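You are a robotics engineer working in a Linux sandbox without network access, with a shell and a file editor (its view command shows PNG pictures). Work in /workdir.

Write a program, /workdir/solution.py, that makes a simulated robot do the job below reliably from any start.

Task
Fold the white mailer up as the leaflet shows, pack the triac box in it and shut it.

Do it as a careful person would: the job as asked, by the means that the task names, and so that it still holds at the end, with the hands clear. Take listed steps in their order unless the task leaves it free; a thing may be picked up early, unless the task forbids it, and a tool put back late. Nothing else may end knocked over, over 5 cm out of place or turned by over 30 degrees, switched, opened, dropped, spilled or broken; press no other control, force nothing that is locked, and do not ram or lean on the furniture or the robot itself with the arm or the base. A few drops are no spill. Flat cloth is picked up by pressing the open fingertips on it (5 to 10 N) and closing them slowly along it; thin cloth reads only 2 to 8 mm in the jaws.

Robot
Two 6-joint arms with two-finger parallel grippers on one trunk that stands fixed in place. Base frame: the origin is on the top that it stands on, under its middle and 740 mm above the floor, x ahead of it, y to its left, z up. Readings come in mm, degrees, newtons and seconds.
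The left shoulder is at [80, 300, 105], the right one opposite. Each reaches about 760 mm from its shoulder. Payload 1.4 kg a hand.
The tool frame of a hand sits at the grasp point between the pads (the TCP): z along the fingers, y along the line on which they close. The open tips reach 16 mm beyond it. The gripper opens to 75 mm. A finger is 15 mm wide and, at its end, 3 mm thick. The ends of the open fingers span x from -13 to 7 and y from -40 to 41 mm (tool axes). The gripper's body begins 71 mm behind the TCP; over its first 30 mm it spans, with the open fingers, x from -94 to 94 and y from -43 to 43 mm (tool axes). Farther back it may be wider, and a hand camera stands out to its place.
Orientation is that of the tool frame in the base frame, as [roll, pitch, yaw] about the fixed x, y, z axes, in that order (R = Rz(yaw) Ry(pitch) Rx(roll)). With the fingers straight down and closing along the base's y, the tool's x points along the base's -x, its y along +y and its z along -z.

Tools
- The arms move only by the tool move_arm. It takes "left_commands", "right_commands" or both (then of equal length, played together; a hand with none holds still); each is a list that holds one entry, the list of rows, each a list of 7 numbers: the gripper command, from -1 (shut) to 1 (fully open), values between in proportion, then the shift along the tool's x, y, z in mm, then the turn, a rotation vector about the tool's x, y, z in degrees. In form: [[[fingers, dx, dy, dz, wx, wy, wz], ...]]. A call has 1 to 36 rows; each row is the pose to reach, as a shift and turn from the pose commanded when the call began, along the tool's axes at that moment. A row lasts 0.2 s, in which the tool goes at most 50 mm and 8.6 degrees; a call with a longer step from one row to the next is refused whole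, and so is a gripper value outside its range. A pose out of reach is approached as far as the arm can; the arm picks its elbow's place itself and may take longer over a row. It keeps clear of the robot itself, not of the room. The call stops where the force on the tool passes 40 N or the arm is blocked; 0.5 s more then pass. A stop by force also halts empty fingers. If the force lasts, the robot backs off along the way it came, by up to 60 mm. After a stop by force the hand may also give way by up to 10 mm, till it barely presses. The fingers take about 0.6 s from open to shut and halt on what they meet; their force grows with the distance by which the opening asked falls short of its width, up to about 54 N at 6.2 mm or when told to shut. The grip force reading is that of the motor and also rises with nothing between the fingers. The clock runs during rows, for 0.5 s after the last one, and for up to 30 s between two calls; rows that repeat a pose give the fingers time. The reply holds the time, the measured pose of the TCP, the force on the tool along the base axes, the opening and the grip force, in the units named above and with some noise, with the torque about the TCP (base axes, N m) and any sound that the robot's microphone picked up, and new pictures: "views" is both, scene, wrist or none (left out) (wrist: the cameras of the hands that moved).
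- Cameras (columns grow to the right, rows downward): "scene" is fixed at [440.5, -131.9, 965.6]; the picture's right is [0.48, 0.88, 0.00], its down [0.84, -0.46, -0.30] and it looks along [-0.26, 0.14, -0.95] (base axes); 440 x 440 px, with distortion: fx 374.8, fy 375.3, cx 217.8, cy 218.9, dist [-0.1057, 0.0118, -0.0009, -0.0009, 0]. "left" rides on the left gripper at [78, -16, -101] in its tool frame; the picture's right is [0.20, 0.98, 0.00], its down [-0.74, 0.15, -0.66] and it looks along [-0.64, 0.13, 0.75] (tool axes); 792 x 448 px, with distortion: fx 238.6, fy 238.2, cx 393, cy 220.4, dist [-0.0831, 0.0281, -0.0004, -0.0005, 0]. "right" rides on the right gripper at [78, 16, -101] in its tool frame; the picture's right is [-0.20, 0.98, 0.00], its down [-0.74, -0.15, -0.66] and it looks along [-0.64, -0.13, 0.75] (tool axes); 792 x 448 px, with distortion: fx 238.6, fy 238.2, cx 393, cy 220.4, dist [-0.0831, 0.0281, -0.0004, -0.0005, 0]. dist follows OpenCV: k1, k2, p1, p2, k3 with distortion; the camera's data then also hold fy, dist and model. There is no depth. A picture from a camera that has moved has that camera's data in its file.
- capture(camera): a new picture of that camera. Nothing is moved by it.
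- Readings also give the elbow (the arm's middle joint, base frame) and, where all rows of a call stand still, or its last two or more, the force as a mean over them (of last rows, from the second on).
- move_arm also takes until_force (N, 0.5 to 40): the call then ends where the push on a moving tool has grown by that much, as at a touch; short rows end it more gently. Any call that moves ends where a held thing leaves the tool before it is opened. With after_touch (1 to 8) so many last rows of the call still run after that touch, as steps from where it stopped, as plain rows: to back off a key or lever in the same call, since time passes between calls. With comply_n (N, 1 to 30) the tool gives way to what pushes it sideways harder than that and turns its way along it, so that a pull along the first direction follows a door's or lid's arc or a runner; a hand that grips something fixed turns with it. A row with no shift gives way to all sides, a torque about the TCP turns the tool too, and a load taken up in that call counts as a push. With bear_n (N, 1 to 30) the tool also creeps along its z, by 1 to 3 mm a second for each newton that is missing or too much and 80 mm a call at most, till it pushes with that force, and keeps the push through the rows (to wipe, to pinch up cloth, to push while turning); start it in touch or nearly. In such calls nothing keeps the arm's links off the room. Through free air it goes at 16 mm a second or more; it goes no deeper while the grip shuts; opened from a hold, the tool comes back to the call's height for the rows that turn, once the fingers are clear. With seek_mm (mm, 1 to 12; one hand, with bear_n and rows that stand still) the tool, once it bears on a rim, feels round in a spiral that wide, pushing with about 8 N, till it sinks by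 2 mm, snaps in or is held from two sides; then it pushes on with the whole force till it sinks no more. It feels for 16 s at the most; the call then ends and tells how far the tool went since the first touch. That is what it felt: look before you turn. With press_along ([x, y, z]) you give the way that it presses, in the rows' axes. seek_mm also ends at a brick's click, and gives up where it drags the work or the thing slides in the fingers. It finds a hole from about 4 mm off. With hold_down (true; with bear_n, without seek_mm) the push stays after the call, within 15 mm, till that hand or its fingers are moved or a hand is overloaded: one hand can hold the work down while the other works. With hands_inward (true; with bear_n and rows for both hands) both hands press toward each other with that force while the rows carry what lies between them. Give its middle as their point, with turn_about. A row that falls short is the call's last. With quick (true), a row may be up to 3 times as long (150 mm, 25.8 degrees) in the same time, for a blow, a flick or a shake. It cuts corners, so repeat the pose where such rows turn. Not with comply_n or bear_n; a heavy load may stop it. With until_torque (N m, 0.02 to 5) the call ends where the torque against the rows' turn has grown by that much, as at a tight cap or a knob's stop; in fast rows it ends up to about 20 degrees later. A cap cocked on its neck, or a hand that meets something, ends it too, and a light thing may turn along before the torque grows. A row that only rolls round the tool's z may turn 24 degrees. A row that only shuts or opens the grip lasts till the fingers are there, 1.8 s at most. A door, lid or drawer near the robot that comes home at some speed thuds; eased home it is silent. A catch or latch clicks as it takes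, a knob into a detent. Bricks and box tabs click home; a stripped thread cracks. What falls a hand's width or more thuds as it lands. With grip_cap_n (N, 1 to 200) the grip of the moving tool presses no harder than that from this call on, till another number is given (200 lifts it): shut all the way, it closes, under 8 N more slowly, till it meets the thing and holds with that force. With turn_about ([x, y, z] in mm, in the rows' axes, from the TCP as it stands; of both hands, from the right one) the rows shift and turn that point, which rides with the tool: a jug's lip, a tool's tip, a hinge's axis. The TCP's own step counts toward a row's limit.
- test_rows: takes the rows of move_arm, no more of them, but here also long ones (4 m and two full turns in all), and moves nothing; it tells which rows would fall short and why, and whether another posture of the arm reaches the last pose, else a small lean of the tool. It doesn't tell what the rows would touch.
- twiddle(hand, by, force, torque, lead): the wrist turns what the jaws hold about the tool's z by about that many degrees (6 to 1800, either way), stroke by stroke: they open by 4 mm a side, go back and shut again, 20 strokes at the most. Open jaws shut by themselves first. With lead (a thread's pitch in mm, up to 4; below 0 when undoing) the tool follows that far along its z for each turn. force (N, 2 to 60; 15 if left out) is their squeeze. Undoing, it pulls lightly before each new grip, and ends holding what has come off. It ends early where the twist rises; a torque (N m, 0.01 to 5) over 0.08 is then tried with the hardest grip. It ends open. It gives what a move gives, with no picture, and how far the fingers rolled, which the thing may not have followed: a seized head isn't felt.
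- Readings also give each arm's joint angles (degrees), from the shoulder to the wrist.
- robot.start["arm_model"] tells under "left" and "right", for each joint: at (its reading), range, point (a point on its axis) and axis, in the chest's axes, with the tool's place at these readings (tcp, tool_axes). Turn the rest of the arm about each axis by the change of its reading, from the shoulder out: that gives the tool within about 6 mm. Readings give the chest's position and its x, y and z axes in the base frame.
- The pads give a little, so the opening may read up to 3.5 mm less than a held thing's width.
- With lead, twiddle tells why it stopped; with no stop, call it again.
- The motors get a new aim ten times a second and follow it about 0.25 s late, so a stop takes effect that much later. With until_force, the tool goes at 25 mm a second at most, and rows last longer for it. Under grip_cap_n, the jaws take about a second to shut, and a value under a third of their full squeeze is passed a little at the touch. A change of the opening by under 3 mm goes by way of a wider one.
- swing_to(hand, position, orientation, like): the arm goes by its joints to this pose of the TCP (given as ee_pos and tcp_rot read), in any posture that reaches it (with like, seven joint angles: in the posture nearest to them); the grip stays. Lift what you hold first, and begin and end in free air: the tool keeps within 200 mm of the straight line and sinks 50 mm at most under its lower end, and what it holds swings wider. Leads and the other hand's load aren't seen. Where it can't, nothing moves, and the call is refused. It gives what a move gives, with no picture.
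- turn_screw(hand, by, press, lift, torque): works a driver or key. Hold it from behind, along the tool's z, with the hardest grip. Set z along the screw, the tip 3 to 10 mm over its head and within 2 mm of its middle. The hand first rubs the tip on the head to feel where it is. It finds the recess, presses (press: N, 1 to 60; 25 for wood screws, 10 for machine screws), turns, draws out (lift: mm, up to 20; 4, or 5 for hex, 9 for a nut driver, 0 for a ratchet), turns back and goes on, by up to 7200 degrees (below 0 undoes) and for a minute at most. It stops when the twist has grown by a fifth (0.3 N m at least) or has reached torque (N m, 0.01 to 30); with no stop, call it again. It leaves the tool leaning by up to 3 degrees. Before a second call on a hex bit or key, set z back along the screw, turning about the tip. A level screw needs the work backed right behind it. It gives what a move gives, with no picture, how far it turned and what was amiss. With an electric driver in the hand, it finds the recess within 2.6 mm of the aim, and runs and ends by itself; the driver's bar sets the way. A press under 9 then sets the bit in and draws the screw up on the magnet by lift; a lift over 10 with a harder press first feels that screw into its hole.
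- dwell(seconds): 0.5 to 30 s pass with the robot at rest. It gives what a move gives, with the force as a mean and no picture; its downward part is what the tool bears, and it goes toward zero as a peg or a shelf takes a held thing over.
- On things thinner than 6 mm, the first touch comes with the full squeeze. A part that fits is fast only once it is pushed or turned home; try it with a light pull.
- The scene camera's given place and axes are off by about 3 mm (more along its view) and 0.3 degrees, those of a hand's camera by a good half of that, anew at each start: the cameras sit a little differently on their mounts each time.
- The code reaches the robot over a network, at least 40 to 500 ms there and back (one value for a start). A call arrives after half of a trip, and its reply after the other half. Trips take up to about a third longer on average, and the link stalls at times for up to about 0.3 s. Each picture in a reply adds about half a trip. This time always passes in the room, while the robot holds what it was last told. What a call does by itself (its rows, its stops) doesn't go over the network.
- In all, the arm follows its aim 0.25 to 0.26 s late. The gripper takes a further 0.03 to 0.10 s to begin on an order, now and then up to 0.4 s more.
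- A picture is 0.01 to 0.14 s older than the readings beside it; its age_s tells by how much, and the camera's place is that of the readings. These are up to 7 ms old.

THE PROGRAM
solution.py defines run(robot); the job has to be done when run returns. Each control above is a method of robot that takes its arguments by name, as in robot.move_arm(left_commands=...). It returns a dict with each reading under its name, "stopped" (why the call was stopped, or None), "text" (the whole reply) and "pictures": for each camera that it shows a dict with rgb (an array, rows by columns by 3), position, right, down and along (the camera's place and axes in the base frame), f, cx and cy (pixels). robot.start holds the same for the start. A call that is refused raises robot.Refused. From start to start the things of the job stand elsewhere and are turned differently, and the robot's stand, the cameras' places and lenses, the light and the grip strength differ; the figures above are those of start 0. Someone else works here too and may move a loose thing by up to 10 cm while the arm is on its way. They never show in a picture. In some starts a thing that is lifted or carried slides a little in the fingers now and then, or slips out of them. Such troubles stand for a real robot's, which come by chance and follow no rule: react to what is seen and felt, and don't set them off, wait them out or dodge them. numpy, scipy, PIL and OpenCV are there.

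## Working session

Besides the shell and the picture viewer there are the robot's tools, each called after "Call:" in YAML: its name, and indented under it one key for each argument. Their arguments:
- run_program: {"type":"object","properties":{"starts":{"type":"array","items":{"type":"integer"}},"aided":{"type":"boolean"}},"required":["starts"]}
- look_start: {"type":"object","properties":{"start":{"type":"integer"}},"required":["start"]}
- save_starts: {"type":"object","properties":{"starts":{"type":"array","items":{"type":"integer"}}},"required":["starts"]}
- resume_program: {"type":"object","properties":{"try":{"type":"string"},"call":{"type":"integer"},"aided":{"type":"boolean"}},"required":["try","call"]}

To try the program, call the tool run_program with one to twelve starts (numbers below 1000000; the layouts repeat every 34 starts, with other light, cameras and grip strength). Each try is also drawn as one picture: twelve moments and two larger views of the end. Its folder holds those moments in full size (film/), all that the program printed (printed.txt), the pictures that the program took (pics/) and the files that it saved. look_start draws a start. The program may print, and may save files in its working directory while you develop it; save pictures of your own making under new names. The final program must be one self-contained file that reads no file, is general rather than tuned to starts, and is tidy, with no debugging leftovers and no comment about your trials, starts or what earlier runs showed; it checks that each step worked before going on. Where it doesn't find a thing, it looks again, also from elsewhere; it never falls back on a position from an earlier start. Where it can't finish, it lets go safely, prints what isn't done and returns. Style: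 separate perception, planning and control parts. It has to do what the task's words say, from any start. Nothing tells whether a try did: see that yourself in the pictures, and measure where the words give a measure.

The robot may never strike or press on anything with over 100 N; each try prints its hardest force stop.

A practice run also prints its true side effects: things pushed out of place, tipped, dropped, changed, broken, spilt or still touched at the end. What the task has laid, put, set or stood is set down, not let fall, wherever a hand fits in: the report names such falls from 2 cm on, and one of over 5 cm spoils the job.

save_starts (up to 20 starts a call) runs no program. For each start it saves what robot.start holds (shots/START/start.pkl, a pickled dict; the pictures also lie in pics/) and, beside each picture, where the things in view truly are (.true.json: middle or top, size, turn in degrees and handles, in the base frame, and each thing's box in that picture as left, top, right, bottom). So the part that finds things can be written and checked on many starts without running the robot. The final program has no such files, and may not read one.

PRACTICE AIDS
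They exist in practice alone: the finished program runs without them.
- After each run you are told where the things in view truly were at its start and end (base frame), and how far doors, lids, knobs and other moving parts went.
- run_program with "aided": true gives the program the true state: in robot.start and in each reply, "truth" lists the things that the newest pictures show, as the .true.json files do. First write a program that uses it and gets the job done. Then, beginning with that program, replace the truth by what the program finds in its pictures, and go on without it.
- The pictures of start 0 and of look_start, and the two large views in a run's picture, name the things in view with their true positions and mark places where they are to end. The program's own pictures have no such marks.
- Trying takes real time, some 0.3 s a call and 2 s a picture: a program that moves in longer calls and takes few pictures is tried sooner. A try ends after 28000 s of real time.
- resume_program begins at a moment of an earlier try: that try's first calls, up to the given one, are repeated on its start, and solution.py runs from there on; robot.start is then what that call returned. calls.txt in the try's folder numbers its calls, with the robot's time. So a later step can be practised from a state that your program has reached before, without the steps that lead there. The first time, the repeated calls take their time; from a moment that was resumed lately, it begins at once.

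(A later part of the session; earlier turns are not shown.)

```bash
cd /workdir; sed -n 331,700p src/p5_job.py
```

```text
                break
            self.approach(LEFT, Key(holding, (30, 0, 50), width=0))
            self.hold_floor(LEFT, holding, 30, 0, 19)
            if self.angle("back") < 38:
                self.lever_back_wall()
            else:
                self.approach(RIGHT, Key(across(62), (170, 0, 30), width=0))
            self.go(RIGHT, Key(across(62), (105, 0, 26)))
            self.push_wall_over(BACK_WALL)
            self.go(LEFT, Key(holding, (30, 0, 6)), Key(holding, (30, 0, 12)))
            self.go(LEFT, Key(holding, (120, 0, 25)), Key(across(35), (170, 20, 50)), step=30)
            self.crease_wall(BACK_WALL, extra)
            self.go(RIGHT, Key(across(57), (140, 0, 50)), Key(across(50), (190, 0, 70)))
        self.check(LEFT, "back", 78, 100)
        self.rest(LEFT)

    def raise_front_wall(self):
        self.quarter = 90
        holding, y = across(0, 25), FRONT_WALL.y
        for extra in (0, 2, 4):
            if self.measure(LEFT, "front") >= 83:
                break
            self.travel(LEFT, target_of(Key(across(40), (150, y, 70), width=0), self.frame(), LEFT))
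            self.approach(RIGHT, Key(holding, (-20, -5, 65), width=0))
            self.hold_floor(RIGHT, holding, 0, -5, 22)
            self.approach(LEFT, Key(across(55), (122, y, 25), width=0))
            if self.angle("front") < 30:
                self.go(LEFT, Key(across(55), (120, y, -18)), Key(across(55), (90, y, -18)), step=12, hold=1)
            self.push_wall_over(FRONT_WALL)
            self.crease_wall(FRONT_WALL, extra)
            self.go(LEFT, Key(across(55), (110, y, 50)), Key(across(40), (150, y, 70)))
            self.go(RIGHT, Key(holding, (0, -5, 6)), Key(holding, (-10, -5, 75)))
        self.check(LEFT, "front", 81, 100)
        self.rest(LEFT)

    # ---- Holding and carrying the mailer by its front wall

    def take(self, side, lean):
        self.approach(side, Key(along(lean), WALL_GRIP + 50 * Z, width=30))
        top = panel_point("front", self.angles(side), (WALL_GRIP[0], -HALF_WIDTH - 42, CARD / 2))[0]
        self.go(side, Key(along(lean), top + 15 * Z), Key(along(lean), WALL_GRIP), step=14, hold=1)
        self.arms.grip(side, 0, grip_cap_n=200)
        self.holder = side, self.frame(), lean
        self.tracker.loosen(2, 1.5, 2)
        if not 0.7 < self.arms.width(side) < 6:
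            raise Setback("the front wall is not in the hand")

    def move_holder(self, lift=0, roll=0, press=0):
        side, frame, lean = self.holder
        self.go(side, Key(turned(roll * Y) @ along(lean), WALL_GRIP + lift * Z, -press * Z), frame=frame, step=10, hold=1)

    def carry(self, goal):
        side, start, lean = self.holder
        self.tracker.expect_place(goal, 4, 2.5)
        self.holder = side, on_table(*goal), lean
        self.arms.move(side, carry_way(side, lean, start, on_table(*goal)), step=12, hold=1, carrying=True)

    def release(self):
        side, frame, lean = self.holder
        self.move_holder()
        self.arms.grip(side, 20)
        self.go(side, Key(along(lean), WALL_GRIP + (5, 0, 50)), frame=frame)
        self.holder = None
        self.tracker.loosen(2.5, 1.5, 2)

    def bring_to(self, worker, shift, turn):
        """Carry the mailer to where this hand can work on it, unless it lies there within so much."""
        goal = work_place(self.edge, worker)
        for _ in range(4):
            off = self.tracker.place() - goal
            if np.linalg.norm(off[:2]) < shift and abs(wrapped(off[2])) < turn:
                return
            self.take(*best_carrier(self.frame(), on_table(*goal), -worker))
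            self.carry(goal)
            self.release()
            self.stand_by(worker)
        raise Setback("the mailer does not come along")

    def hold_for(self, worker):
        """Bring the mailer where this hand can work on its side, and hold it there with the other."""
        self.quarter = 0
        if self.holder and self.holder[0] == worker:
            self.release()
            self.stand_by(worker)
        if not self.holder:
            self.bring_to(worker, 14, 7)
            self.take(-worker, 40)
            self.move_holder(press=8)

    def stand_by(self, side, width=0):
        self.approach(side, STAND_BY._replace(width=width))

    # ---- Ears and side walls

    def fold_ears(self, side):
        self.hold_for(side)
        for name in ("front ear", "back ear"):
            for top in (146, 156, 162):
                if self.measure(side, name) >= 80:
                    break
                self.fold_ear(side, name, top)
            self.check(side, name, 76, 110)
        if self.measure(side, "back") < 86:
            self.nudge_back_wall(side)

    def fold_ear(self, side, name, top):
        first = max(self.angle(name, side), 0) - 20
        self.approach(side, moved(ear_key(name, self.angles(side), min(first, 0), radius=43, gap=10), (25, 0, 15)))
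        angles = self.angles(side)
        behind = ear_key(name, angles, first, radius=43, gap=10)
        self.go(side, moved(behind, (18, 0, 0)), behind, step=15)
        self.expect(side, name, 90, 25)
        self.go(side, *(ear_key(name, angles, angle, 1.5) for angle in np.linspace(first + 10, top, 9)), step=12, hold=1)
        self.arms.wait(12)
        back = [ear_key(name, angles, angle, radius=38, gap=4.5) for angle in (140, 120, 90)]
        self.go(side, *back, moved(back[-1], (15, 0, 45)), step=15)
        self.tracker.loosen(1.5, 1.5, 2)
        self.stand_by(side)

    def nudge_back_wall(self, side):
        """Draw the lid forward by its wing, which sets the back wall upright."""
        self.stand_by(side)
        self.go(side, Key(along(50), (160, 40, 100)), Key(along(58), (150, 104, 108)), Key(along(58), (98, 104, 108)), step=25)
        self.go(side, Key(along(58), (98, 42, 108)), step=10, hold=2)
        self.go(side, Key(along(58), (98, 70, 108)), Key(along(58), (150, 70, 108)), step=15)
        self.expect(side, "back", 88, 4)
        self.tracker.loosen(1.5, 1.5, 2)
        self.stand_by(side)

    def expect_side(self, side, angles, spreads):
        for name, angle, spread in zip(("outer wall", "wall top", "inner wall"), angles, spreads):
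            self.expect(side, name, angle, spread)

    def fold_side(self, side):
        """Raise the outer wall and roll the inner wall over until its tab clicks into the slot."""
        if self.angle("outer wall", side) < 25:
            self.fold_ears(side)
        self.hold_for(side)
        clicks = self.arms.clicks
        if self.measure(side, "outer wall") < 84:
            self.raise_side(side)
            self.roll_side_over(side)
            self.tracker.loosen(2, 1.5, 2)
            self.expect_side(side, *((LOCKED_SIDE, (4, 1, 1)) if self.arms.clicks > clicks else ((70, 65, 70), (15, 9, 9))))
            self.stand_by(side)
            self.check(side, "outer wall", 84, 98)
        self.expect_side(side, LOCKED_SIDE, (0, 0, 0))
        for ear in ("front ear", "back ear"):
            self.expect(side, ear, LOCKED_SIDE[0], 0)
        if self.arms.clicks == clicks:
            self.press_side_wall(side)
            self.leave_side_wall(side)

    def raise_side(self, side):
        outer, curl = self.angle("outer wall", side), self.angle("wall top", side) + self.angle("inner wall", side)
        if outer < 25:
            self.get_under_side(side)
        elif curl < 60:
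            self.approach(side, side_lift_key(outer - 15, gap=20))
        else:
            self.approach(side, moved(side_hook_key(outer - 8), (40, 0, 25)))
            self.go(side, *(side_hook_key(angle) for angle in np.linspace(outer - 8, 85, 4)), step=12, hold=1)
            return
        self.expect_side(side, (50, 10, 3), (12, 8, 8))
        for angle, top, width in ((16, 8, 0), (40, 8, 0), (62, 8, 0), (85, 8, 26), (91, 30, 54)):
            if angle > outer - 15:
                self.go(side, side_lift_key(angle, top, width), step=12, hold=1)

    def get_under_side(self, side):
        """The holder tips the mailer so that the fingertips get under the end of the side."""
        turn = side_lift_key(0).turn
        self.approach(side, Key(turn, (220, 0, 40), width=0))
        self.move_holder(lift=12, roll=4)
        self.go(side, Key(turn, (215, 0, 8)), Key(turn, (174, 0, 7)), step=12, hold=1)
        self.go(side, Key(turn, (174, 0, 16)))
        self.move_holder(lift=-1)
        self.move_holder(press=8)
        self.expect_side(side, (9, 5, 4), (4, 4, 4))
        self.tracker.loosen(3, 2, 1)
        self.look(side)

    def roll_side_over(self, side):
        """Roll the inner wall in, then pinch both walls, rock them to free the tab and press till it clicks."""
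        for key in roll_over_keys():
            self.go(side, key, step=8, turn=5, hold=1)
            if np.linalg.norm(self.tip(side, key.tip) - key.place) > 16:
                raise Setback("the inner wall does not roll over")
        self.expect_side(side, (55, 55, 55), (12, 9, 9))
        clicks = self.arms.clicks
        for rock, press in ((6, 16), (8, 16), (10, 18), (12, 20)):
            self.go(side, pinch_key(-8, 82, 21), hold=4, grip_cap_n=20)
            self.go(side, pinch_key(rock, 84, 22), turn=3, hold=2)
            self.go(side, pinch_key(0, 84.6, 22), turn=3, hold=2)
            if self.arms.width(side) < 12 and self.arms.clicks == clicks:
                self.go(side, pinch_key(0, 84.6, 18, press), pinch_key(-5, 84.6, 18, press), step=4, turn=3, hold=2, grip_cap_n=12)
                self.go(side, pinch_key(-5, 84.6, 18))
            if self.arms.clicks > clicks:
                break
            self.go(side, pinch_key(-8, 79, 21, width=25), hold=2)
        self.arms.grip(side, 26, grip_cap_n=200)
        self.go(side, Key(across(10, 36), (90, -25, 80)), Key(across(15, 25), (130, -20, 100)))

    def press_side_wall(self, side):
        """Press on top of a side wall, clear of the lid's way."""
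        self.stand_by(side)
        self.approach(side, moved(OVER_THE_WALL, (20, -6, 27)))
        self.go(side, OVER_THE_WALL, hold=1)
        for force in (4, 16):
            self.go(side, moved(OVER_THE_WALL, -7 * Z, force=force * np.array([-0.2, 0, -1])), step=8, hold=1)

    def leave_side_wall(self, side):
        self.go(side, *(moved(OVER_THE_WALL, shift) for shift in (-5 * Z, 8 * Z, (70, 0, 50))), step=10)

    # ---- Packing

    def pack(self):
        if self.holder:
            holder = self.holder[0]
            self.release()
            self.stand_by(holder)
        self.bring_to(RIGHT, 25, 10)
        if self.triac is None and not self.feel_triac():
            self.find_triac()
        if self.triac is not None:
            self.put_triac_in()

    def feel_triac(self):
        """Tells whether the triac box lies in the mailer."""
        self.steady(RIGHT, along(22, 22))
        height = self.tip(RIGHT)[2]
        self.unsteady(RIGHT, along(22, 22))
        return abs(height - CARD - TRIAC_SIZE[2]) < 10

    def put_triac_in(self):
        for side in SIDES:
            self.rest(side)

        def routes(side):
            yaw = self.tracker.place()[2] + 90 - 90 * side
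            beside = [(*apply(self.frame(), (x * side, y, 0))[:2], yaw) for x, y in ((235, -30), (200, -30))]
            return [[(*self.parking_spot(side), 180), *beside]]

        side, grasp, places = self.pick_triac(routes, (0, 8, 15, 30))
        self.triac = None
        self.arms.move(side, triac_way(side, places, grasp), carrying=True)
        self.check_triac_held(side)
        way_in = [triac_key(grasp, place) for place in ((200, -30, 18), (185, -28, 74), (0, -20, 74), (0, -10, 58))]
        seated = triac_key(grasp, (0, -6, 12))
        self.go(side, *way_in, carrying=True)
        self.go(side, seated._replace(force=-3 * Z), step=12, hold=2, carrying=True)
        self.check_triac_held(side)
        if np.linalg.norm(self.tip(side) - seated.place) > 9:
            self.go(side, *way_in[::-1], moved(way_in[0], -10 * Z), hold=1, carrying=True)
            raise Setback("the triac box does not go in")
        self.go(side, seated._replace(width=61), hold=3, grip_cap_n=200)
        self.go(side, *way_in[:1:-1], Key(seated.turn, (130, -25, 85)))
        self.tracker.loosen(2, 1, 1)

    # ---- Wings, flap and lid

    def steady(self, side, turn):
        """Keep the mailer in place by pressing on the triac box in it."""
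        self.stand_by(side)
        self.go(side, OVER_THE_BOX, Key(turn, (25, -8, 42)), step=25)
        self.go(side, Key(turn, (25, -8, 33), -16 * Z), step=12, hold=1)

    def unsteady(self, side, turn):
        self.go(side, Key(turn, (25, -8, 38)), OVER_THE_BOX, STAND_BY, step=25)

    def get_ready(self, side):
        self.stand_by(side)
        self.bring_to(RIGHT, 25, 10)

    def bend_wing(self, side):
        self.get_ready(side)
        first = max(self.angle("wing", side) - 12, 0)
        self.steady(-side, along(22, 22))
        self.approach(side, moved(wing_key(self.angles(side), first, gap=12), (40, 0, 0)))
        angles = self.angles(side)
        self.go(side, wing_key(angles, first, gap=12), wing_key(angles, first, gap=3), step=15)
        self.expect(side, "wing", 98, 25)
        for pair, force in (((10, 25), 3.6), ((40, 55), 4.4), ((70, 85), 4.4), ((100, 115), 4.4)):
            if pair[0] > first:
                self.go(side, *(wing_key(angles, angle, force) for angle in pair), step=10, hold=1)
        self.go(side, wing_key(angles, 130, 3.5, 36), wing_key(angles, 145, 2, 26, radius=24), step=10, hold=1)
        self.go(side, wing_key(angles, 175, 0, 8, radius=24)._replace(width=0), hold=4, grip_cap_n=15)
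        self.arms.wait(5)
        back = [wing_key(angles, angle, 0, width, gap, radius)
                for angle, width, gap, radius in ((150, 26, 0, 24), (125, 34, 0, 19), (90, 40, 3, 15))]
        self.go(side, *back, step=10, grip_cap_n=200)
        self.go(side, moved(back[-1], (60, 0, 10)))
        self.tracker.loosen(2.5, 2, 3)
        self.expect(side, "back", BACK_SLACK, 2)
        self.unsteady(-side, along(22, 22))
        self.look(-side)
        self.stand_by(side, None)
        self.check(side, "wing", 85, 130)

    def bend_flap(self, top=112):
        self.get_ready(RIGHT)
        self.steady(LEFT, along(34, 24))
        self.go(RIGHT, Key(along(60, 10), (140, 50, 170), width=50))
        self.go(RIGHT, flap_key(self.angles(RIGHT), 0, top, 50, 45), hold=2)
        self.look(RIGHT)
        angles = self.angles(RIGHT)
        self.go(RIGHT, flap_key(angles, 0, top), step=15, hold=1)
        self.arms.grip(RIGHT, 0)
        if self.arms.width(RIGHT) < 0.7:
            raise Setback("the flap is not in the hand")
        self.expect(RIGHT, "flap", 61, 15)
        self.go(RIGHT, *(flap_key(angles, angle, top) for angle in np.linspace(0, top, 9)[1:]), hold=1)
        self.arms.wait(4)
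        self.go(RIGHT, *(flap_key(angles, angle, top) for angle in np.linspace(top, 62, 4)[1:]))
        self.go(RIGHT, flap_key(angles, 62, top, 24), hold=2)
        self.go(RIGHT, flap_key(angles, 62, top, back_off=50))
        self.tracker.loosen(5, 3, 3)
        self.expect(RIGHT, "lid", -4, 3)
        self.expect(RIGHT, "back", BACK_SLACK, 2)
        self.unsteady(LEFT, along(34, 24))
        self.look(LEFT)
        self.check(RIGHT, "flap", 45, 90)

    def shut_lid(self):
        if self.measure(RIGHT, "lid") < 79:
            self.bring_lid_down()
            self.check(RIGHT, "lid", 79, 100)
        for side in SIDES:
            self.rest(side)

    def bring_lid_down(self):
        self.get_ready(RIGHT)
        self.press_side_wall(LEFT)
        self.go(RIGHT, Key(along(45, 30), (110, 0, 200), width=TUCK_WIDTH))
        self.go(RIGHT, moved(tuck_key(self.angles(RIGHT), gap=12), (60, 0, 15)), hold=2)
        self.look(RIGHT)
        self.tuck(self.angles(RIGHT))
        self.go(RIGHT, lid_key(74, 25, TUCK_WIDTH, 2.5), lid_key(76, 8, TUCK_WIDTH + 4, 2.5), lid_key(78, 0, 44, 3),
                step=8, turn=5, hold=1)
        self.go(RIGHT, lid_key(84, 0, 44, 4), lid_key(88, 0, 44, 7), step=8, hold=1)
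        self.go(RIGHT, lid_key(88, 0, 44, 13), step=8, hold=1)
        self.arms.wait(10)
        self.go(RIGHT, lid_key(88, 0, 44, 0), moved(lid_key(88, 0, 44, 0), 30 * Z), step=10)
        self.go(RIGHT, Key(along(40), (150, -20, 130)))
        self.leave_side_wall(LEFT)
        self.tracker.loosen(3, 2, 2)
        self.stand_by(RIGHT, None)

    def tuck(self, start):
        """Bring the lid down with the flap bent under, so that it passes inside the front wall."""
        self.go(RIGHT, tuck_key(start, gap=12), hold=1)
        self.go(RIGHT, tuck_key({"back": BACK_STOP, "lid": start["lid"] + 5, "flap": start["flap"] + 5}, 40, 100),
                step=8, hold=1)
        for name, angle, spread in (("back", 90, 2), ("lid", 90, 15), ("flap", 88, 4)):
            self.expect(RIGHT, name, angle, spread)
        trim = np.zeros(2)
        for lid, flap in TUCK_WAY:
            if lid > start["lid"] + 5:
                key = tuck_key({"back": BACK_STOP, "lid": lid, "flap": flap}, 40 + 1.2 * (flap - 61), 130, trim=trim)
                self.go(RIGHT, key, step=10, hold=1)
                off = about_lid_axis(self.tip(RIGHT, key.tip)) - about_lid_axis(key.place)
                trim = np.clip(trim + off * (0.25, -0.15), -2, (7, 2))


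def run(robot):
    Job(robot).run()
```

```bash
cd /workdir; cat src/p2_perception.py
```

```text
# ======================================================================================
# Perception: outlines in the pictures, and a Kalman filter over the mailer and the arms
# ======================================================================================

SCENE = 0
CAMERA = {**HAND, SCENE: "scene"}

Edges = namedtuple("Edges", "panel points pixels normals rim free weight scale")
Fit = namedtuple("Fit", "matched share on_table doubtful")
Match = namedtuple("Match", "score x y yaw")


def sample(image, pixels):
    """The image's values at an array of (column, row) places."""
    values = cv2.remap(image, pixels.reshape(len(pixels), -1, 2).astype(np.float32), None, cv2.INTER_LINEAR,
                       borderMode=cv2.BORDER_REPLICATE)
    return values.reshape(pixels.shape[:-1] + image.shape[2:])


def first_hit(poses, eye, points, skip=None):
    """The share of the way from the eye to each point at which card is first met."""
    nearest = np.full(len(points), np.inf)
    for number, (name, p) in enumerate(PANELS.items()):
        local = invert(poses[name])
        start = apply(local, eye)
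        ray = apply(local, points) - start
        share = (CARD * (start[2] > CARD / 2) - start[2]) / (ray[:, 2] + 1e-9)
        spot = start[:2] + share[:, None] * ray[:, :2]
        hit = (share > 0) & (share < nearest) & ((spot > p.outline.min(0)) & (spot < p.outline.max(0))).all(1)
        if skip is not None:
            hit &= skip != number
        if hit.any():
            hit[hit] = inside(p.outline, spot[hit])
            nearest[hit] = share[hit]
    return nearest


class View:
    """One picture with its lens, its colours told apart and what the robot hides of it."""

    def __init__(self, camera, picture):
        self.camera, self.picture = camera, picture
        axes = Rotation.from_matrix(np.c_[picture["right"], picture["down"], picture["along"]]).as_matrix()
        self.told_pose = pose(axes, picture["position"])
        self.joints = self.mount = None
        colours = cv2.GaussianBlur(np.log(picture["rgb"].astype(np.float32) + 12), (0, 0), 0.7)
        self.shade, self.tint = colours[..., 0], colours[..., 2] - colours[..., 0]
        self.blue = self.layers = None
        self.hidden = np.zeros(self.tint.shape, np.uint8)

    def bluest_tint(self):
        tints = self.tint[::4, ::4]
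        return np.median(tints[tints > np.percentile(tints, 97) - 0.1])

    def mark_table(self, table_tint):
        self.blue = np.clip((self.tint - table_tint + 0.43) / 0.3, 0, 1).astype(np.float32)
        self.layers = np.dstack([self.shade, self.tint, self.blue])

    def project(self, eye, points):
        local = (points - eye[:3, 3]) @ eye[:3, :3]
        x, y = np.moveaxis(np.clip(local[..., :2] / np.maximum(local[..., 2:], 1e-3), -2.3, 2.3), -1, 0)
        lens = self.picture
        k1, k2, p1, p2, k3 = lens.get("dist", np.zeros(5))
        r2 = x * x + y * y
        radial = 1 + r2 * (k1 + r2 * (k2 + r2 * k3))
        column = lens["f"] * (x * radial + 2 * p1 * x * y + p2 * (r2 + 2 * x * x)) + lens["cx"]
        row = lens.get("fy", lens["f"]) * (y * radial + 2 * p2 * x * y + p1 * (r2 + 2 * y * y)) + lens["cy"]
        return np.stack([column, row], -1)

    def hide(self, eye, parts):
        """Leave out of the picture what these convex parts cover."""
        covered = np.zeros_like(self.hidden)
        for corners in parts:
            points = filled(corners)
            points = points[(points - eye[:3, 3]) @ eye[:3, 2] > 15]
            if len(points) > 2:
                cv2.fillConvexPoly(covered, cv2.convexHull(self.project(eye, points).astype(np.int32)), 1)
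        self.hidden |= cv2.dilate(covered, np.ones((7, 7), np.uint8))

    def shows(self, eye, points, pixels):
        height, width = self.hidden.shape
        seen = ((pixels > 4) & (pixels < (width - 5, height - 5))).all(-1) & ((points - eye[:3, 3]) @ eye[:3, 2] > 25)
        seen[seen] = self.hidden[pixels[seen][:, 1].astype(int), pixels[seen][:, 0].astype(int)] == 0
        return seen

    def outline(self, eye, angles, wanted):
        """The edges of the wanted panels that should show, with the eye given in the mailer's frame."""
        poses = panel_poses(angles)
        number, spot, along, outward, cut = (column[wanted[RIM[0]]] for column in RIM)
        frames = np.array(list(poses.values()))[number]
        spot, along, outward = (np.einsum("nij,nj->ni", frames[:, :3, :3], v) for v in (spot, along, outward))
        centre, face = eye[:3, 3], frames[:, :3, 2]
        facing = np.sign(((centre - frames[:, :3, 3]) * face).sum(1) - CARD / 2)[:, None]
        points = frames[:, :3, 3] + spot + face * CARD * (facing > 0)
        pixels = self.project(eye, points)
        tangents = self.project(eye, points + along) - pixels
        scale = np.linalg.norm(tangents, axis=1) + 1e-9
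        normals = tangents[:, ::-1] * (1, -1) / scale[:, None]
        spread = ((self.project(eye, points + outward) - pixels) * normals).sum(1)
        normals *= np.sign(spread)[:, None]
        rim = ((self.project(eye, points - CARD * facing * face) - pixels) * normals).sum(1)
        i = np.flatnonzero(self.shows(eye, points, pixels) & (np.abs(spread) > 0.08 * scale))
        distance = np.linalg.norm(points[i] - centre, axis=1)
        seen = first_hit(poses, centre, points[i] - 1.5 * outward[i], number[i]) > 1 - 1 / distance
        aside = np.cross(along[i], points[i] - centre)
        aside *= (np.sign((aside * outward[i]).sum(1)) / np.linalg.norm(aside, axis=1))[:, None]
        behind = first_hit(poses, centre, points[i] + aside * (2 + distance[:, None] / 100), number[i])
        free = (behind - 1) * distance > np.where(cut[i], 25, 1e9)
        keep = seen & (free | (cut[i] & (rim[i] > 0.8)))
        i = i[keep]
        return Edges(number[i], points[i], pixels[i], normals[i], np.maximum(rim[i], 0) * cut[i], free[keep],
                     np.minimum(scale[i], 1), self.picture["f"] / distance[keep])

    def across(self, edges, offsets):
        """Shade, tint and blue at these offsets along each edge's normal."""
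        pixels = edges.pixels[:, None] + offsets[..., None] * edges.normals[:, None]
        return np.moveaxis(sample(self.layers, pixels), -1, 0)

    def edge_likeness(self, edges, offsets):
        """How much the picture looks like each edge at these offsets from it, from 0 to about 1.5."""
        def saturated(slope):
            return np.maximum(slope, 0) / (1 + np.abs(slope))

        offsets = offsets + np.zeros((len(edges.rim), 1))
        rim = edges.rim[:, None]
        into_rim = (self.across(edges, offsets - 1) - self.across(edges, offsets + 1))[0]
        shade, tint, blue = self.across(edges, offsets + rim + 1) - self.across(edges, offsets + rim - 1)
        silhouette = saturated(blue / 0.35) + 0.6 * saturated(np.hypot(shade, 2.5 * tint) / 0.12)
        return silhouette * edges.free[:, None] + 0.8 * saturated(into_rim / 0.2) * (rim > 0.8)

    def ground(self, eye, xs, ys):
        """The table's plane from above: 1 where something hides the table, -1 where it shows, 0 if unseen."""
        points = np.stack([*np.meshgrid(xs, ys), np.zeros((len(ys), len(xs)))], -1)
        pixels = self.project(eye, points)
        return (self.shows(eye, points, pixels) * (1 - 2 * sample(self.blue, pixels))).astype(np.float32)


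def match_shape(view, eye, solids, guess, reach, yaws, cell, band):
    """Where on the table near the guess a thing made of these convex solids best explains the picture."""
    centre = eye[:3, 3] - (*guess, 0)

    def shadow(solid, yaw):
        points = solid @ turned(yaw * Z).T
        stretch = centre[2] / np.maximum(centre[2] - points[:, 2:], centre[2] / 3)
        return (centre + (points - centre) * stretch)[:, :2]

    shapes = [[shadow(solid, yaw) for solid in solids] for yaw in yaws]
    half = int((max(np.abs(np.concatenate(shape)).max() for shape in shapes) + band) / cell) + 2
    steps = int(reach / cell)
    grid = cell * np.arange(-half - steps, half + steps + 1)
    ground = view.ground(eye, guess[0] + grid, guess[1] + grid)
    disc = cv2.getStructuringElement(cv2.MORPH_ELLIPSE, (2 * round(band / cell) + 1,) * 2)
    best = Match(-1, *guess, 0)
    for yaw, shape in zip(yaws, shapes):
        body = np.zeros((2 * half + 1,) * 2, np.float32)
        for corners in shape:
            cv2.fillConvexPoly(body, cv2.convexHull((16 * (corners / cell + half)).astype(np.int32)), 1, shift=4)
        inner, outer = body - 0.8 * cv2.erode(body, disc), cv2.dilate(body, disc) - body
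        covered, clear = (cv2.matchTemplate(ground, area / abs(area.sum()), cv2.TM_CCORR) for area in (inner, -outer))
        _, score, _, spot = cv2.minMaxLoc((covered + clear) / 4 + np.minimum(covered, clear) / 2)
        best = max(best, Match(score, *(guess + cell * (np.array(spot) - steps)), yaw))
    return best


def match_triac(view, eye, guess, reach):
    """The triac box lying on the table near the guess; its lid is clear, and its outermost pixels are lost."""
    length, width, height = np.subtract(TRIAC_SIZE, (0, 0, 8))
    lost = 0.7 * np.linalg.norm(eye[:3, 3] - (*guess, 0)) / view.picture["f"]
    solids = [block((lost - length / 2, length / 2 - lost), (lost - width / 2, width / 2 - lost), (0, height))]
    found = match_shape(view, eye, solids, guess, reach, np.arange(0, 180, 10), 4, 12)
    found = match_shape(view, eye, solids, found[1:3], 30, np.arange(0, 180, 6), 3, 9)
    return match_shape(view, eye, solids, found[1:3], 8, found.yaw + np.arange(-8, 9, 2), 1, 6)


def table_edge(view, eye):
    """How far ahead the table ends, and over how many mm of its length that was seen."""
    cell, band = 2, 8
    xs = np.arange(200, 520, cell)
    ground = view.ground(eye, xs, np.arange(-300, 340, cell))
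    sums = np.cumsum(ground, 1) / band
    before, beyond = sums[:, band:-band] - sums[:, :-2 * band], sums[:, 2 * band:] - sums[:, band:-band]
    table_farther = np.cumsum((ground < -0.5)[:, ::-1], 1)[:, ::-1][:, 2 * band:] > band
    votes = (np.clip(np.minimum(-before, beyond), 0, 1) * ~table_farther).sum(0)
    return xs[band + votes.argmax()] + cell / 2, cell * votes.max()


def likeliest_step(likeness, weights, effect, away, rng):
    """The step that best lays the edges on their likeness profiles, found by the cross-entropy method.

    Steps are in standard deviations: effect gives each edge's shift in pixels for them, and away
    tells how far the estimate already is from the expected one.
    """
    _, strengths, directions = np.linalg.svd(effect * np.sqrt(weights)[:, None], full_matrices=False)
    directions = directions[:max(1, min(12, (strengths > 4).sum()))]
    effect, away = effect @ directions.T, directions @ away
    blurred = np.array([gaussian_filter1d(likeness, 2.0 ** k, mode="constant") * 1.4 ** k for k in range(5)])
    rows, middle = np.arange(len(likeness)), likeness.shape[1] // 2
    mean, cov = np.zeros(len(away)), np.eye(len(away)) * 1.7
    for _ in range(12):
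        steps = rng.multivariate_normal(mean, cov, 600)
        blur = np.clip(np.log2(np.sqrt(((effect @ cov) * effect).sum(1)) / 2 + 1e-9), 0, 4).round().astype(int)
        columns = np.clip(steps @ effect.T + middle + 0.5, 0, 2 * middle).astype(int)
        scores = 0.6 * blurred[blur, rows, columns] @ weights - 0.5 * ((steps + away) ** 2).sum(1)
        best = steps[np.argsort(scores)[-60:]]
        mean, cov = best.mean(0), 0.75 * np.atleast_2d(np.cov(best.T)) + 0.25 * cov
    return mean @ directions


class Tracker:
    """Kalman filter over the mailer's place and folds, and over what the arms and cameras tell wrongly."""

    PLACE, LIFT, FOLDS = np.arange(3), np.arange(3, 6), np.arange(6, 22)
    OFFSET = {LEFT: np.arange(22, 28), RIGHT: np.arange(28, 34)}
    PLAY = {LEFT: np.arange(34, 40), RIGHT: np.arange(40, 46)}
    MOUNT = {LEFT: np.arange(46, 52), RIGHT: np.arange(52, 58), SCENE: np.arange(58, 64)}
    PLAY_SPREAD = np.array([0.25, 0.3, 0.3, 0.6, 0.6, 0.6])
    UNSURE = 10
    ANGLES = np.arange(-25, 155.0)

    def __init__(self):
        self.mean, self.cov = np.zeros(64), np.zeros((64, 64))
        self.rng = np.random.default_rng(1)
        self.table_tint, self.last_joints, self.evidence = {}, {}, {}
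        self.reset(self.PLACE, (200, 0, 0), (300, 300, 90))
        self.reset(self.LIFT, 0, 0.05)
        self.reset(self.FOLDS, 0, 0.1)
        self.reset(self.MOUNT[SCENE], 0, (3, 3, 6, 0.3, 0.3, 0.3))
        for side in SIDES:
            self.reset(self.OFFSET[side], 0, (2, 2, 2, 3, 3, 3.5))
            self.reset(self.PLAY[side], 0, self.PLAY_SPREAD)
            self.reset(self.MOUNT[side], 0, (1.3, 1.3, 1.8, 0.2, 0.2, 0.2))

    # ---- What is known

    def mailer(self, state=None):
        x, y, yaw, z, roll, pitch = (self.mean if state is None else state)[:6]
        return on_table(x, y, yaw) @ pose(turned((roll, pitch, 0)), z * Z)

    def place(self):
        return self.mean[self.PLACE].copy()

    def angles(self, state=None):
        return dict(zip(HINGES, (self.mean if state is None else state)[self.FOLDS]))

    def spreads(self):
        return dict(zip(HINGES, np.sqrt(np.abs(np.diag(self.cov)))[self.FOLDS]))

    def obstacles(self):
        """The panels as boxes; those of the lid also as they stand when the back wall sways."""
        angles, found = self.angles(), []
        for sway in (0, -7, 5) if angles["back"] > 30 else (0,):
            poses = panel_poses({**angles, "back": angles["back"] + sway})
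            found += [Obstacle(self.mailer() @ poses[name], (*p.outline.min(0), 0), (*p.outline.max(0), CARD))
                      for name, p in PANELS.items() if not sway or rides_on(name, "lid")]
        return found

    def landmarks(self, name="floor"):
        """The middles of all panels, and the corners of the floor and of the named panel."""
        solids = self.solids(self.mailer())
        return np.r_[[solid.mean(0) for solid in solids], solids[0], solids[NAMES.index(name)]]

    def solids(self, frame):
        """The corners of all panels, for a mailer that lies at this frame."""
        return [apply(frame @ folded, np.c_[p.outline, np.full(len(p.outline), CARD / 2)])
                for p, folded in zip(PANELS.values(), panel_poses(self.angles()).values())]

    def joint_error(self, side, state=None):
        state = self.mean if state is None else state
        return state[self.OFFSET[side]] + state[self.PLAY[side]]

    def eye(self, view, state=None):
        error = (self.mean if state is None else state)[self.MOUNT[view.camera]]
        frame = view.told_pose
        if view.camera != SCENE:
            frame = posture(view.camera, view.joints + self.joint_error(view.camera, state)).tool @ view.mount
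        return frame @ pose(turned(error[3:]), error[:3])

    # ---- What the robot does to it

    def reset(self, indices, mean, spread):
        self.mean[indices] = mean
        self.cov[indices] = self.cov[:, indices] = 0
        self.cov[indices, indices] = np.square(spread)

    def expect_fold(self, name, angle, spread):
        self.reset(self.FOLDS[[HINGES.index(name)]], angle, spread)
        self.evidence[name] = 0

    def expect_place(self, place, shift, turn):
        """The mailer was brought here, or left here, give or take so much."""
        self.mean[self.PLACE] = place
        self.cov[self.PLACE, self.PLACE] += np.square((shift, shift, turn))

    def loosen(self, shift, turn, fold):
        """The mailer was handled: its place and the folds that are not locked may have changed by about so much."""
        self.expect_place(self.place(), shift, turn)
        variance = self.cov[self.FOLDS, self.FOLDS]
        self.cov[self.FOLDS, self.FOLDS] = np.maximum(variance, np.minimum(variance + fold ** 2, 64)) * (variance > 1e-6)
        self.reset(self.LIFT, 0, (0.5, 0.5, 0.5))

    def follow_arm(self, side, joints):
        """The play in the joints is known only near the posture in which it was seen."""
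        kept = np.exp(-np.linalg.norm(joints - self.last_joints.get(side, joints)) / 120)
        play = self.PLAY[side]
        self.mean[play] *= kept
        self.cov[play] *= kept
        self.cov[:, play] *= kept
        self.cov[play, play] += (1 - kept ** 2) * self.PLAY_SPREAD ** 2
        self.last_joints[side] = joints

    # ---- What the pictures tell

    def view(self, camera, picture, told_tool, joints, widths):
        """Prepare a picture; told_tool is the pose read for the hand that carries the camera."""
        view = View(camera, picture)
        self.table_tint[camera] = self.table_tint.get(camera) or view.bluest_tint()
        view.mark_table(self.table_tint[camera])
        parts = [cylinder(*piece) for piece in POST]
        if camera != SCENE:
            view.joints, view.mount = joints[camera], invert(told_tool) @ view.told_pose
        for side in SIDES:
            arm = posture(side, joints[side] + self.joint_error(side))
            gripper, lens = hand_parts(side, widths[side])
            parts += [apply(arm.tool, part) for part in gripper + lens * (side != camera)]
            parts += [cylinder(*link) for link in arm_links(arm)] + [BASE_PLATE * (1, -side, 1)]
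        view.hide(self.eye(view), parts)
        return view

    def outline(self, view, state, wanted):
        return view.outline(invert(self.mailer(state)) @ self.eye(view, state), self.angles(state), wanted)

    def pixel_jacobian(self, view, state, panels, points):
        """How the pixels of points on these panels move with each element of the state."""
        mailer, eye, poses = self.mailer(state), self.eye(view, state), panel_poses(self.angles(state))
        spin, pivot, slide = np.zeros((3, len(state), 3))
        slide[[0, 1, 3]], spin[[2, 4, 5]], pivot[:6] = (X, Y, Z), (Z, *mailer[:3, :2].T), mailer[:3, 3]
        for index, name in zip(self.FOLDS, HINGES):
            frame = mailer @ poses[name]
            spin[index], pivot[index] = frame[:3, :3] @ PANELS[name].axis, apply(frame, PANELS[name].hinge)
        mount = self.MOUNT[view.camera]
        slide[mount[:3]], spin[mount[3:]], pivot[mount] = -eye[:3, :3].T, -eye[:3, :3].T, eye[:3, 3]
        if view.camera != SCENE:
            arm = posture(view.camera, view.joints + self.joint_error(view.camera, state))
            for joints in (self.OFFSET[view.camera], self.PLAY[view.camera]):
                spin[joints], pivot[joints] = -arm.axes, arm.points
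        points = apply(mailer, points)[:, None]
        motion = np.cross(np.radians(spin), points - pivot) + slide
        motion[:, self.FOLDS] *= RIDES[panels][..., None]
        lens = (view.project(eye, points + 0.01 * np.eye(3)) - view.project(eye, points)) / 0.01
        return np.einsum("nsi,nip->nps", motion, lens)

    def edge_jacobian(self, view, state, edges):
        return np.einsum("np,nps->ns", edges.normals, self.pixel_jacobian(view, state, edges.panel, edges.points))

    def sure_panels(self, given=None):
        """The panels whose folds are all about known, apart from a given one."""
        return ~RIDES[:, [spread > self.UNSURE and name != given for name, spread in self.spreads().items()]].any(1)

    def align(self, view):
        """Lay the outline of the panels whose folds are about known on the picture; changes nothing."""
        root = np.linalg.cholesky(self.cov + 1e-9 * np.eye(len(self.cov)))
        away, wanted = np.zeros(len(root)), self.sure_panels()
        for reach in (60, 30, 4, 3, 2):
            state = self.mean + root @ away
            edges = self.outline(view, state, wanted)
            if len(edges.rim) < 12:
                return self.mean, self.cov, Fit(0, 0, 0, [])
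            effect = self.edge_jacobian(view, state, edges) @ root
            if reach > 10:
                likeness = view.edge_likeness(edges, np.arange(-reach, reach + 1.0))
                narrow = 1 if reach > 30 else 0.5
                away += narrow * likeliest_step(likeness, edges.weight, narrow * effect, away / narrow, self.rng)
                continue
            offsets = np.arange(-reach, reach + 0.1, 0.25)
            likeness = view.edge_likeness(edges, offsets)
            peak = (likeness * np.exp(-0.1 * (offsets / reach) ** 2)).argmax(1)
            strength = likeness.max(1) * (peak > 0) * (peak < len(offsets) - 1)
            target = offsets[peak] + effect @ away
            noise = np.hypot(0.8, 0.5 * edges.scale)
            for _ in range(4):
                misfit = (target - effect @ away) / noise
                weight = edges.weight * np.clip(strength - 0.2, 0, 1) / (1 + (misfit / reach) ** 2) ** 2 / 5 / noise ** 2
                information = effect.T @ (effect * weight[:, None]) + np.eye(len(root))
                away = np.linalg.solve(information, effect.T @ (weight * target))
        matched = edges.weight * ((strength > 0.3) & (np.abs(misfit) < 1.5))
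        on_blue = edges.weight @ (view.across(edges, -3 * noise[:, None])[2, :, 0] > 0.7)
        hits, due = np.array([matched, edges.weight]) @ RIDES[edges.panel]
        doubtful = [name for name, poor in zip(HINGES, due - hits > np.maximum(10, 0.45 * due)) if poor]
        fit = Fit(matched.sum(), matched.sum() / edges.weight.sum(), on_blue / edges.weight.sum(), doubtful)
        return self.mean + root @ away, root @ np.linalg.solve(information, root.T), fit

    def sweep(self, view, state, name, reach):
        """How well the picture bears out each angle of a fold within reach of the expected one."""
        index = self.FOLDS[HINGES.index(name)]
        wanted = RIDES[:, HINGES.index(name)] & self.sure_panels(name)
        state, near = state.copy(), np.arange(-5, 5.0)
        scores = np.zeros((len(self.ANGLES) // len(near), len(near)))
        for score, angle in zip(scores, self.ANGLES[5::len(near)]):
            state[index] = angle
            if abs(angle - self.mean[index]) < reach + 5:
                edges = self.outline(view, state, wanted)
                if len(edges.rim):
                    offsets = np.outer(self.edge_jacobian(view, state, edges)[:, index], near)
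                    likeness = np.max([view.edge_likeness(edges, offsets + shift) for shift in (-1.5, 0, 1.5)], 0)
                    score += edges.weight @ (np.minimum(likeness, 0.7) - 0.12 - view.across(edges, offsets - 5)[2])
        return gaussian_filter1d(maximum_filter1d(scores.ravel(), 3), 1)

    def settle(self, name):
        """Take on the angle of an unsure fold once the evidence for it stands out; tells whether it does."""
        off = (self.ANGLES - self.angles()[name]) / self.spreads()[name]
        merit = np.where(np.abs(off) < 4, self.evidence[name] - 0.4 * off ** 2, -np.inf)
        best = self.ANGLES[merit.argmax()]
        if merit.max() - merit[np.abs(self.ANGLES - best) > 11].max() < 3:
            return False
        self.expect_fold(name, best, 4)
        return True

    def relocate(self, view):
        """Look for the mailer's shape all over the table; tells whether it was found."""
        solids = [solid for solid in self.solids(np.eye(4)) if solid[:, 2].max() < WALL_HEIGHT + 10]
        eye, (x, y, yaw) = self.eye(view), self.place()
        lost = self.cov[0, 0] > 100 ** 2
        yaws = yaw + (np.arange(0, 360, 6) if lost else np.arange(-48, 49, 6))
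        found = match_shape(view, eye, solids, (x, y), 400 if lost else 160, yaws, 6, 18)
        found = match_shape(view, eye, solids, found[1:3], 18, found.yaw + np.arange(-6, 7, 1.5), 3, 12)
        if found.score < 0.15:
            return False
        corners = block((-100, 100), (-60, 60), (0,))
        for _ in range(2):
            jacobian = self.pixel_jacobian(view, self.mean, np.zeros(4, int), corners).reshape(8, -1)
            expected, seen = (view.project(eye, apply(frame, corners)) for frame in (self.mailer(), on_table(*found[1:])))
            inverse = np.linalg.inv(jacobian @ self.cov @ jacobian.T + 5 ** 2 * np.eye(8))
            surprise = (seen - expected).ravel()
            if surprise @ inverse @ surprise < 25 and not lost:
                break
            self.reset(self.PLACE, found[1:], (60, 60, 20))
            lost = False
        gain = self.cov @ jacobian.T @ inverse
        self.mean, self.cov = self.mean + gain @ surprise, self.cov - gain @ jacobian @ self.cov
        return True

    def best_alignment(self, view):
        """Where the picture fits poorly, folds may have changed more than was expected: try other angles."""
        def merit(fit):
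            return fit.share - 3 * fit.on_table

        best = self.align(view)
        for name in [None] * int(merit(best[2]) < 0.65) + ["back", "lid"]:
            before = self.mean.copy(), self.cov.copy()
            if name is None:
                self.loosen(3, 2, 8)
            elif name not in best[2].doubtful or not self.rethink(view, best[0], name):
                continue
            other = self.align(view)
            if merit(other[2]) > merit(best[2]) + 0.05 + 0.05 * (name is None) and other[2].matched > best[2].matched:
                best = other
            else:
                self.mean, self.cov = before
        return best

    def rethink(self, view, state, name):
        """Take on another angle for a fold if the picture is much for it; tells whether it is."""
        angle = self.angles(state)[name]
        scores = np.where(np.abs(self.ANGLES - angle) < 25, self.sweep(view, state, name, 25), 0)
        if scores.max() < np.interp(angle, self.ANGLES, scores) + 5:
            return False
        self.loosen(1, 1, 3)
        self.expect_fold(name, self.ANGLES[scores.argmax()], 3)
        return True

    def update(self, view, search=False):
        """Take a picture in; with search the mailer may be anywhere. Tells whether the mailer was seen."""
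        before = self.mean.copy(), self.cov.copy()
        if not search or self.relocate(view):
            mean, cov, fit = self.best_alignment(view)
            self.fit = fit
            if fit.matched > 20 and fit.share > 0.4 and fit.on_table < 0.1:
                for name in HINGES:
                    if self.spreads()[name] > self.UNSURE and self.sure_panels(name)[NAMES.index(name)]:
                        self.evidence[name] = self.evidence[name] + self.sweep(view, mean, name, 4 * self.spreads()[name])
                        if self.settle(name):
                            mean, cov, fit = self.align(view)
                self.mean, self.cov = mean, cov
                return True
        self.mean, self.cov = before
        return False
```

```bash
cd /workdir; ./o 54 start60 6 | cut -c1-260 | tail -90
```

```text
13:06
== 054_start60
0#0  @197,-137,107 t0
1#19  edge 287.0
2#37  @246,30,179 t0
3#46  F2 L1 lw2 B83 lbe-1 rbe-1 @242,45,180 t0 (#84 d22)
4#87  F85 lfe-5 rfe-5
5#118  @242,-59,-93 t2 F90 lfe91 lbe89 B83 lw2
6#162 
 #164 L ok 197/77/0 d2 e-2,4,2
 #166 L ok 135/77/0 d1 e-2,5,2
 nudg#167 L 98,103,109 e0,-1,1 F1,-1,-2 w0
 nudg#168 L 98,46,108 e0,4,0 F0,1,0 w0 B93 lw3
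 nudg#169 L 150,69,107 e0,-1,-1 F-1,0,-1 w0 B83 lw2
 #172 L ok 132/76/0 d2 e-3,4,2
 #175 L ok 172/80/0 d2 e-4,3,2 ro+5
 move#176 R 38,-50,37 e2,0,-1 F0,1,0 w2 F86 B81 ro3 @241,-62,-93 t5
 get_#177 L 178,1,5 e4,1,-2 F2,2,0 w0 lo2 @240,-66,-94 t4
 get_#178 L 177,1,12 e3,1,-4 F0,0,0 w0 lo4 lt2 @240,-66,-94 t4
 move#179 R 39,-52,28 e3,-3,3 F5,-1,4 w2 F90 lo9 lt5 li4
 move#180 R 37,-50,28 e1,0,2 F3,-1,8 w2
 #181 L ok 173/75/0 d3 e-5,4,3
 rais#182 L 172,0,29 e4,7,-2 F3,1,0 w0 lo13 lt13 li11
 rais#183 L 147,-4,63 e-2,3,2 F1,1,-1 w0 F92 lo42 lt8 li7
 rais#184 L 120,-6,83 e-3,1,3 F1,1,-1 w0 F90 lo64
 rais#185 L 87,-9,90 e-2,-2,3 F1,1,0 w25 lo88 lt7 li6
 rais#186 L 64,-8,86 e-3,-1,5 F1,1,2 w54 lbe91 lo91 lt25 li14
 roll#187 L 53,-9,73 e-2,-2,4 F0,0,3 w63 lt50
 roll#188 L 51,-8,54 e1,-1,-1 F0,1,2 w55 lt68 li24 ro1
 roll#189 L 55,-8,38 e4,-1,-3 F1,0,2 w46 lt76 li46
 roll#190 L 59,-7,29 e5,0,-3 F0,1,1 w38 B83 lt86 li55
 roll#191 L 61,-7,27 e1,0,1 F0,-1,3 w31 lt90 li57
 roll#192 L 64,-6,23 e-1,1,1 F1,0,1 w28 lfe90 lo88 lt92 li64
 roll#193 L 86,-5,25 e4,2,4 F4,-2,2 w14 lfe92 lo91 lt69 li108
 roll#194 L 87,-5,25 e3,2,3 F-4,-1,4 w9 lfe90 lt60 li119
 roll#195 L 86,-5,25 e1,2,3 F2,0,3 w8 lt64 li116
  !#196 left hand out of reach, : row 14 (row 14: the arm would meet the robot's body; short by 5.0 mm and 1.0 degrees)
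 roll#196 L 84,-9,22 e0,-2,4 F1,0,15 w8
Setback at 'fold the left side wall': out of reach, approached as far as the arm can: row 14 (row 14: the arm would meet the robot's body; short by 5.0 mm and 1.0 degrees)
 let_#199 L 84,-31,31 e18,-13,-39 F0,1,0 w22 lbe89 lo88 li95 @239,-63,-93 t1
 let_#204 R 64,-35,64 e1,-1,-2 F-2,1,0 w16 F85 B72 lfe87 lbe87 lo52 li67 @254,-51,-93 t0
 #209 R ok 196/76/0 d20 e-3,2,2 lt+14 li-10 | lt41 lw-1
 #213 L ok 182/71/0 d2 e-3,3,2 lt+10 li-9 rbe+6
 #217 R ok 106/63/2 d1 e-3,3,2 li-8
 take#218 R 40,-53,27 e0,-1,1 F0,0,1 w29
 carr#220 R 39,-49,29 e-1,3,3 F-1,0,0 w2 F88 @241,-58,-92 t1
 move#221 R 39,-50,29 e-1,3,3 F-1,0,0 w2
 rele#223 R 46,-52,73 e1,0,-3 F0,-1,0 w20 F85
 #225 L ok 128/82/1 d2 e-4,3,2 lt+8 li-9
 #227 R ok 115/62/4 d3 e-1,4,2 lt+10 li-8
 take#228 R 41,-53,27 e1,-1,1 F-1,-1,0 w29
 move#230 R 38,-50,27 e-2,2,1 F-2,-1,7 w2 F90
 #232 L ok 181/67/0 d1 e1,4,3 lt+7 li-7
  !#233 the left forearm leant on something, up to 44 N
  !#233 stopped in row 28 (left hand): the arm was blocked (forearm on something outside); the commanded pose is now the measured one
Setback at 'fold the left side wall': stopped in row 28 (left hand): the arm was blocked (forearm on something outside); the commanded pose is now the measured one
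  !#236 the left forearm leant on something, up to 46 N
  !#236 stopped in row 4 (left hand): the arm was blocked (forearm on something outside); the commanded pose is now the measured one
 let_#236 L 141,-6,61 e15,5,-45 F0,1,0 w75 F88 @243,-53,-92 t1
The left hand could not be drawn back: stopped in row 4 (left hand): the arm was blocked (forearm on something outside); the commanded pose is now the measured one
 let_#239 R 77,-49,61 e0,0,-4 F-1,-1,-1 w16 F85
 #243 R ok 231/87/1 d7 e-1,6,2 lfe+5 lt+9 li-6
 #247 L ok 184/69/0 d0 e0,5,3 lt+6
 #251 R NO 117/60/10 e-1,5,2
 #251 R? NO 0/0/0 e-1,5,2
 #252 S ok 87/66/0 e0,5,2
 take#253 R 41,-52,26 e1,0,0 F0,-1,0 w30
 move#255 R 39,-50,27 e-1,2,1 F0,1,7 w2 F89
 #257 L ok 185/65/0 d2 e0,4,2
  !#258 the left forearm leant on something, up to 34 N
 #259 L ok 181/81/0 d7 e-1,3,2 lt+6 li-5
  !#260 the left forearm leant on something, up to 38 N
  !#260 stopped in row 4 (left hand): the arm was blocked; the commanded pose is now the measured one
 rais#260 L 151,9,42 e55,16,11 F0,1,1 w70 @248,-50,-93 t1
Setback at 'fold the left side wall': stopped in row 4 (left hand): the arm was blocked; the commanded pose is now the measured one
  !#263 the left forearm leant on something, up to 46 N
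  !#263 stopped in row 4 (left hand): the arm was blocked (forearm on something outside); the commanded pose is now the measured one
 let_#263 L 132,18,80 e14,7,-49 F-1,2,3 w75
The left hand could not be drawn back: stopped in row 4 (left hand): the arm was blocked (forearm on something outside); the commanded pose is now the measured one
  !#264 the left forearm leant on something, up to 6 N
  !#265 the left forearm leant on something, up to 5 N
  !#266 the left forearm leant on something, up to 11 N
 let_#266 R 76,-50,64 e1,-2,0 F1,0,-2 w16 F85
  !#267 the left forearm leant on something, up to 10 N
  !#268 the left forearm leant on something, up to 6 N
Not done: fold the left side wall
end #268 12:46 err -41,-2,12,29,-41,27 19,-3,6,-23,7,26
```

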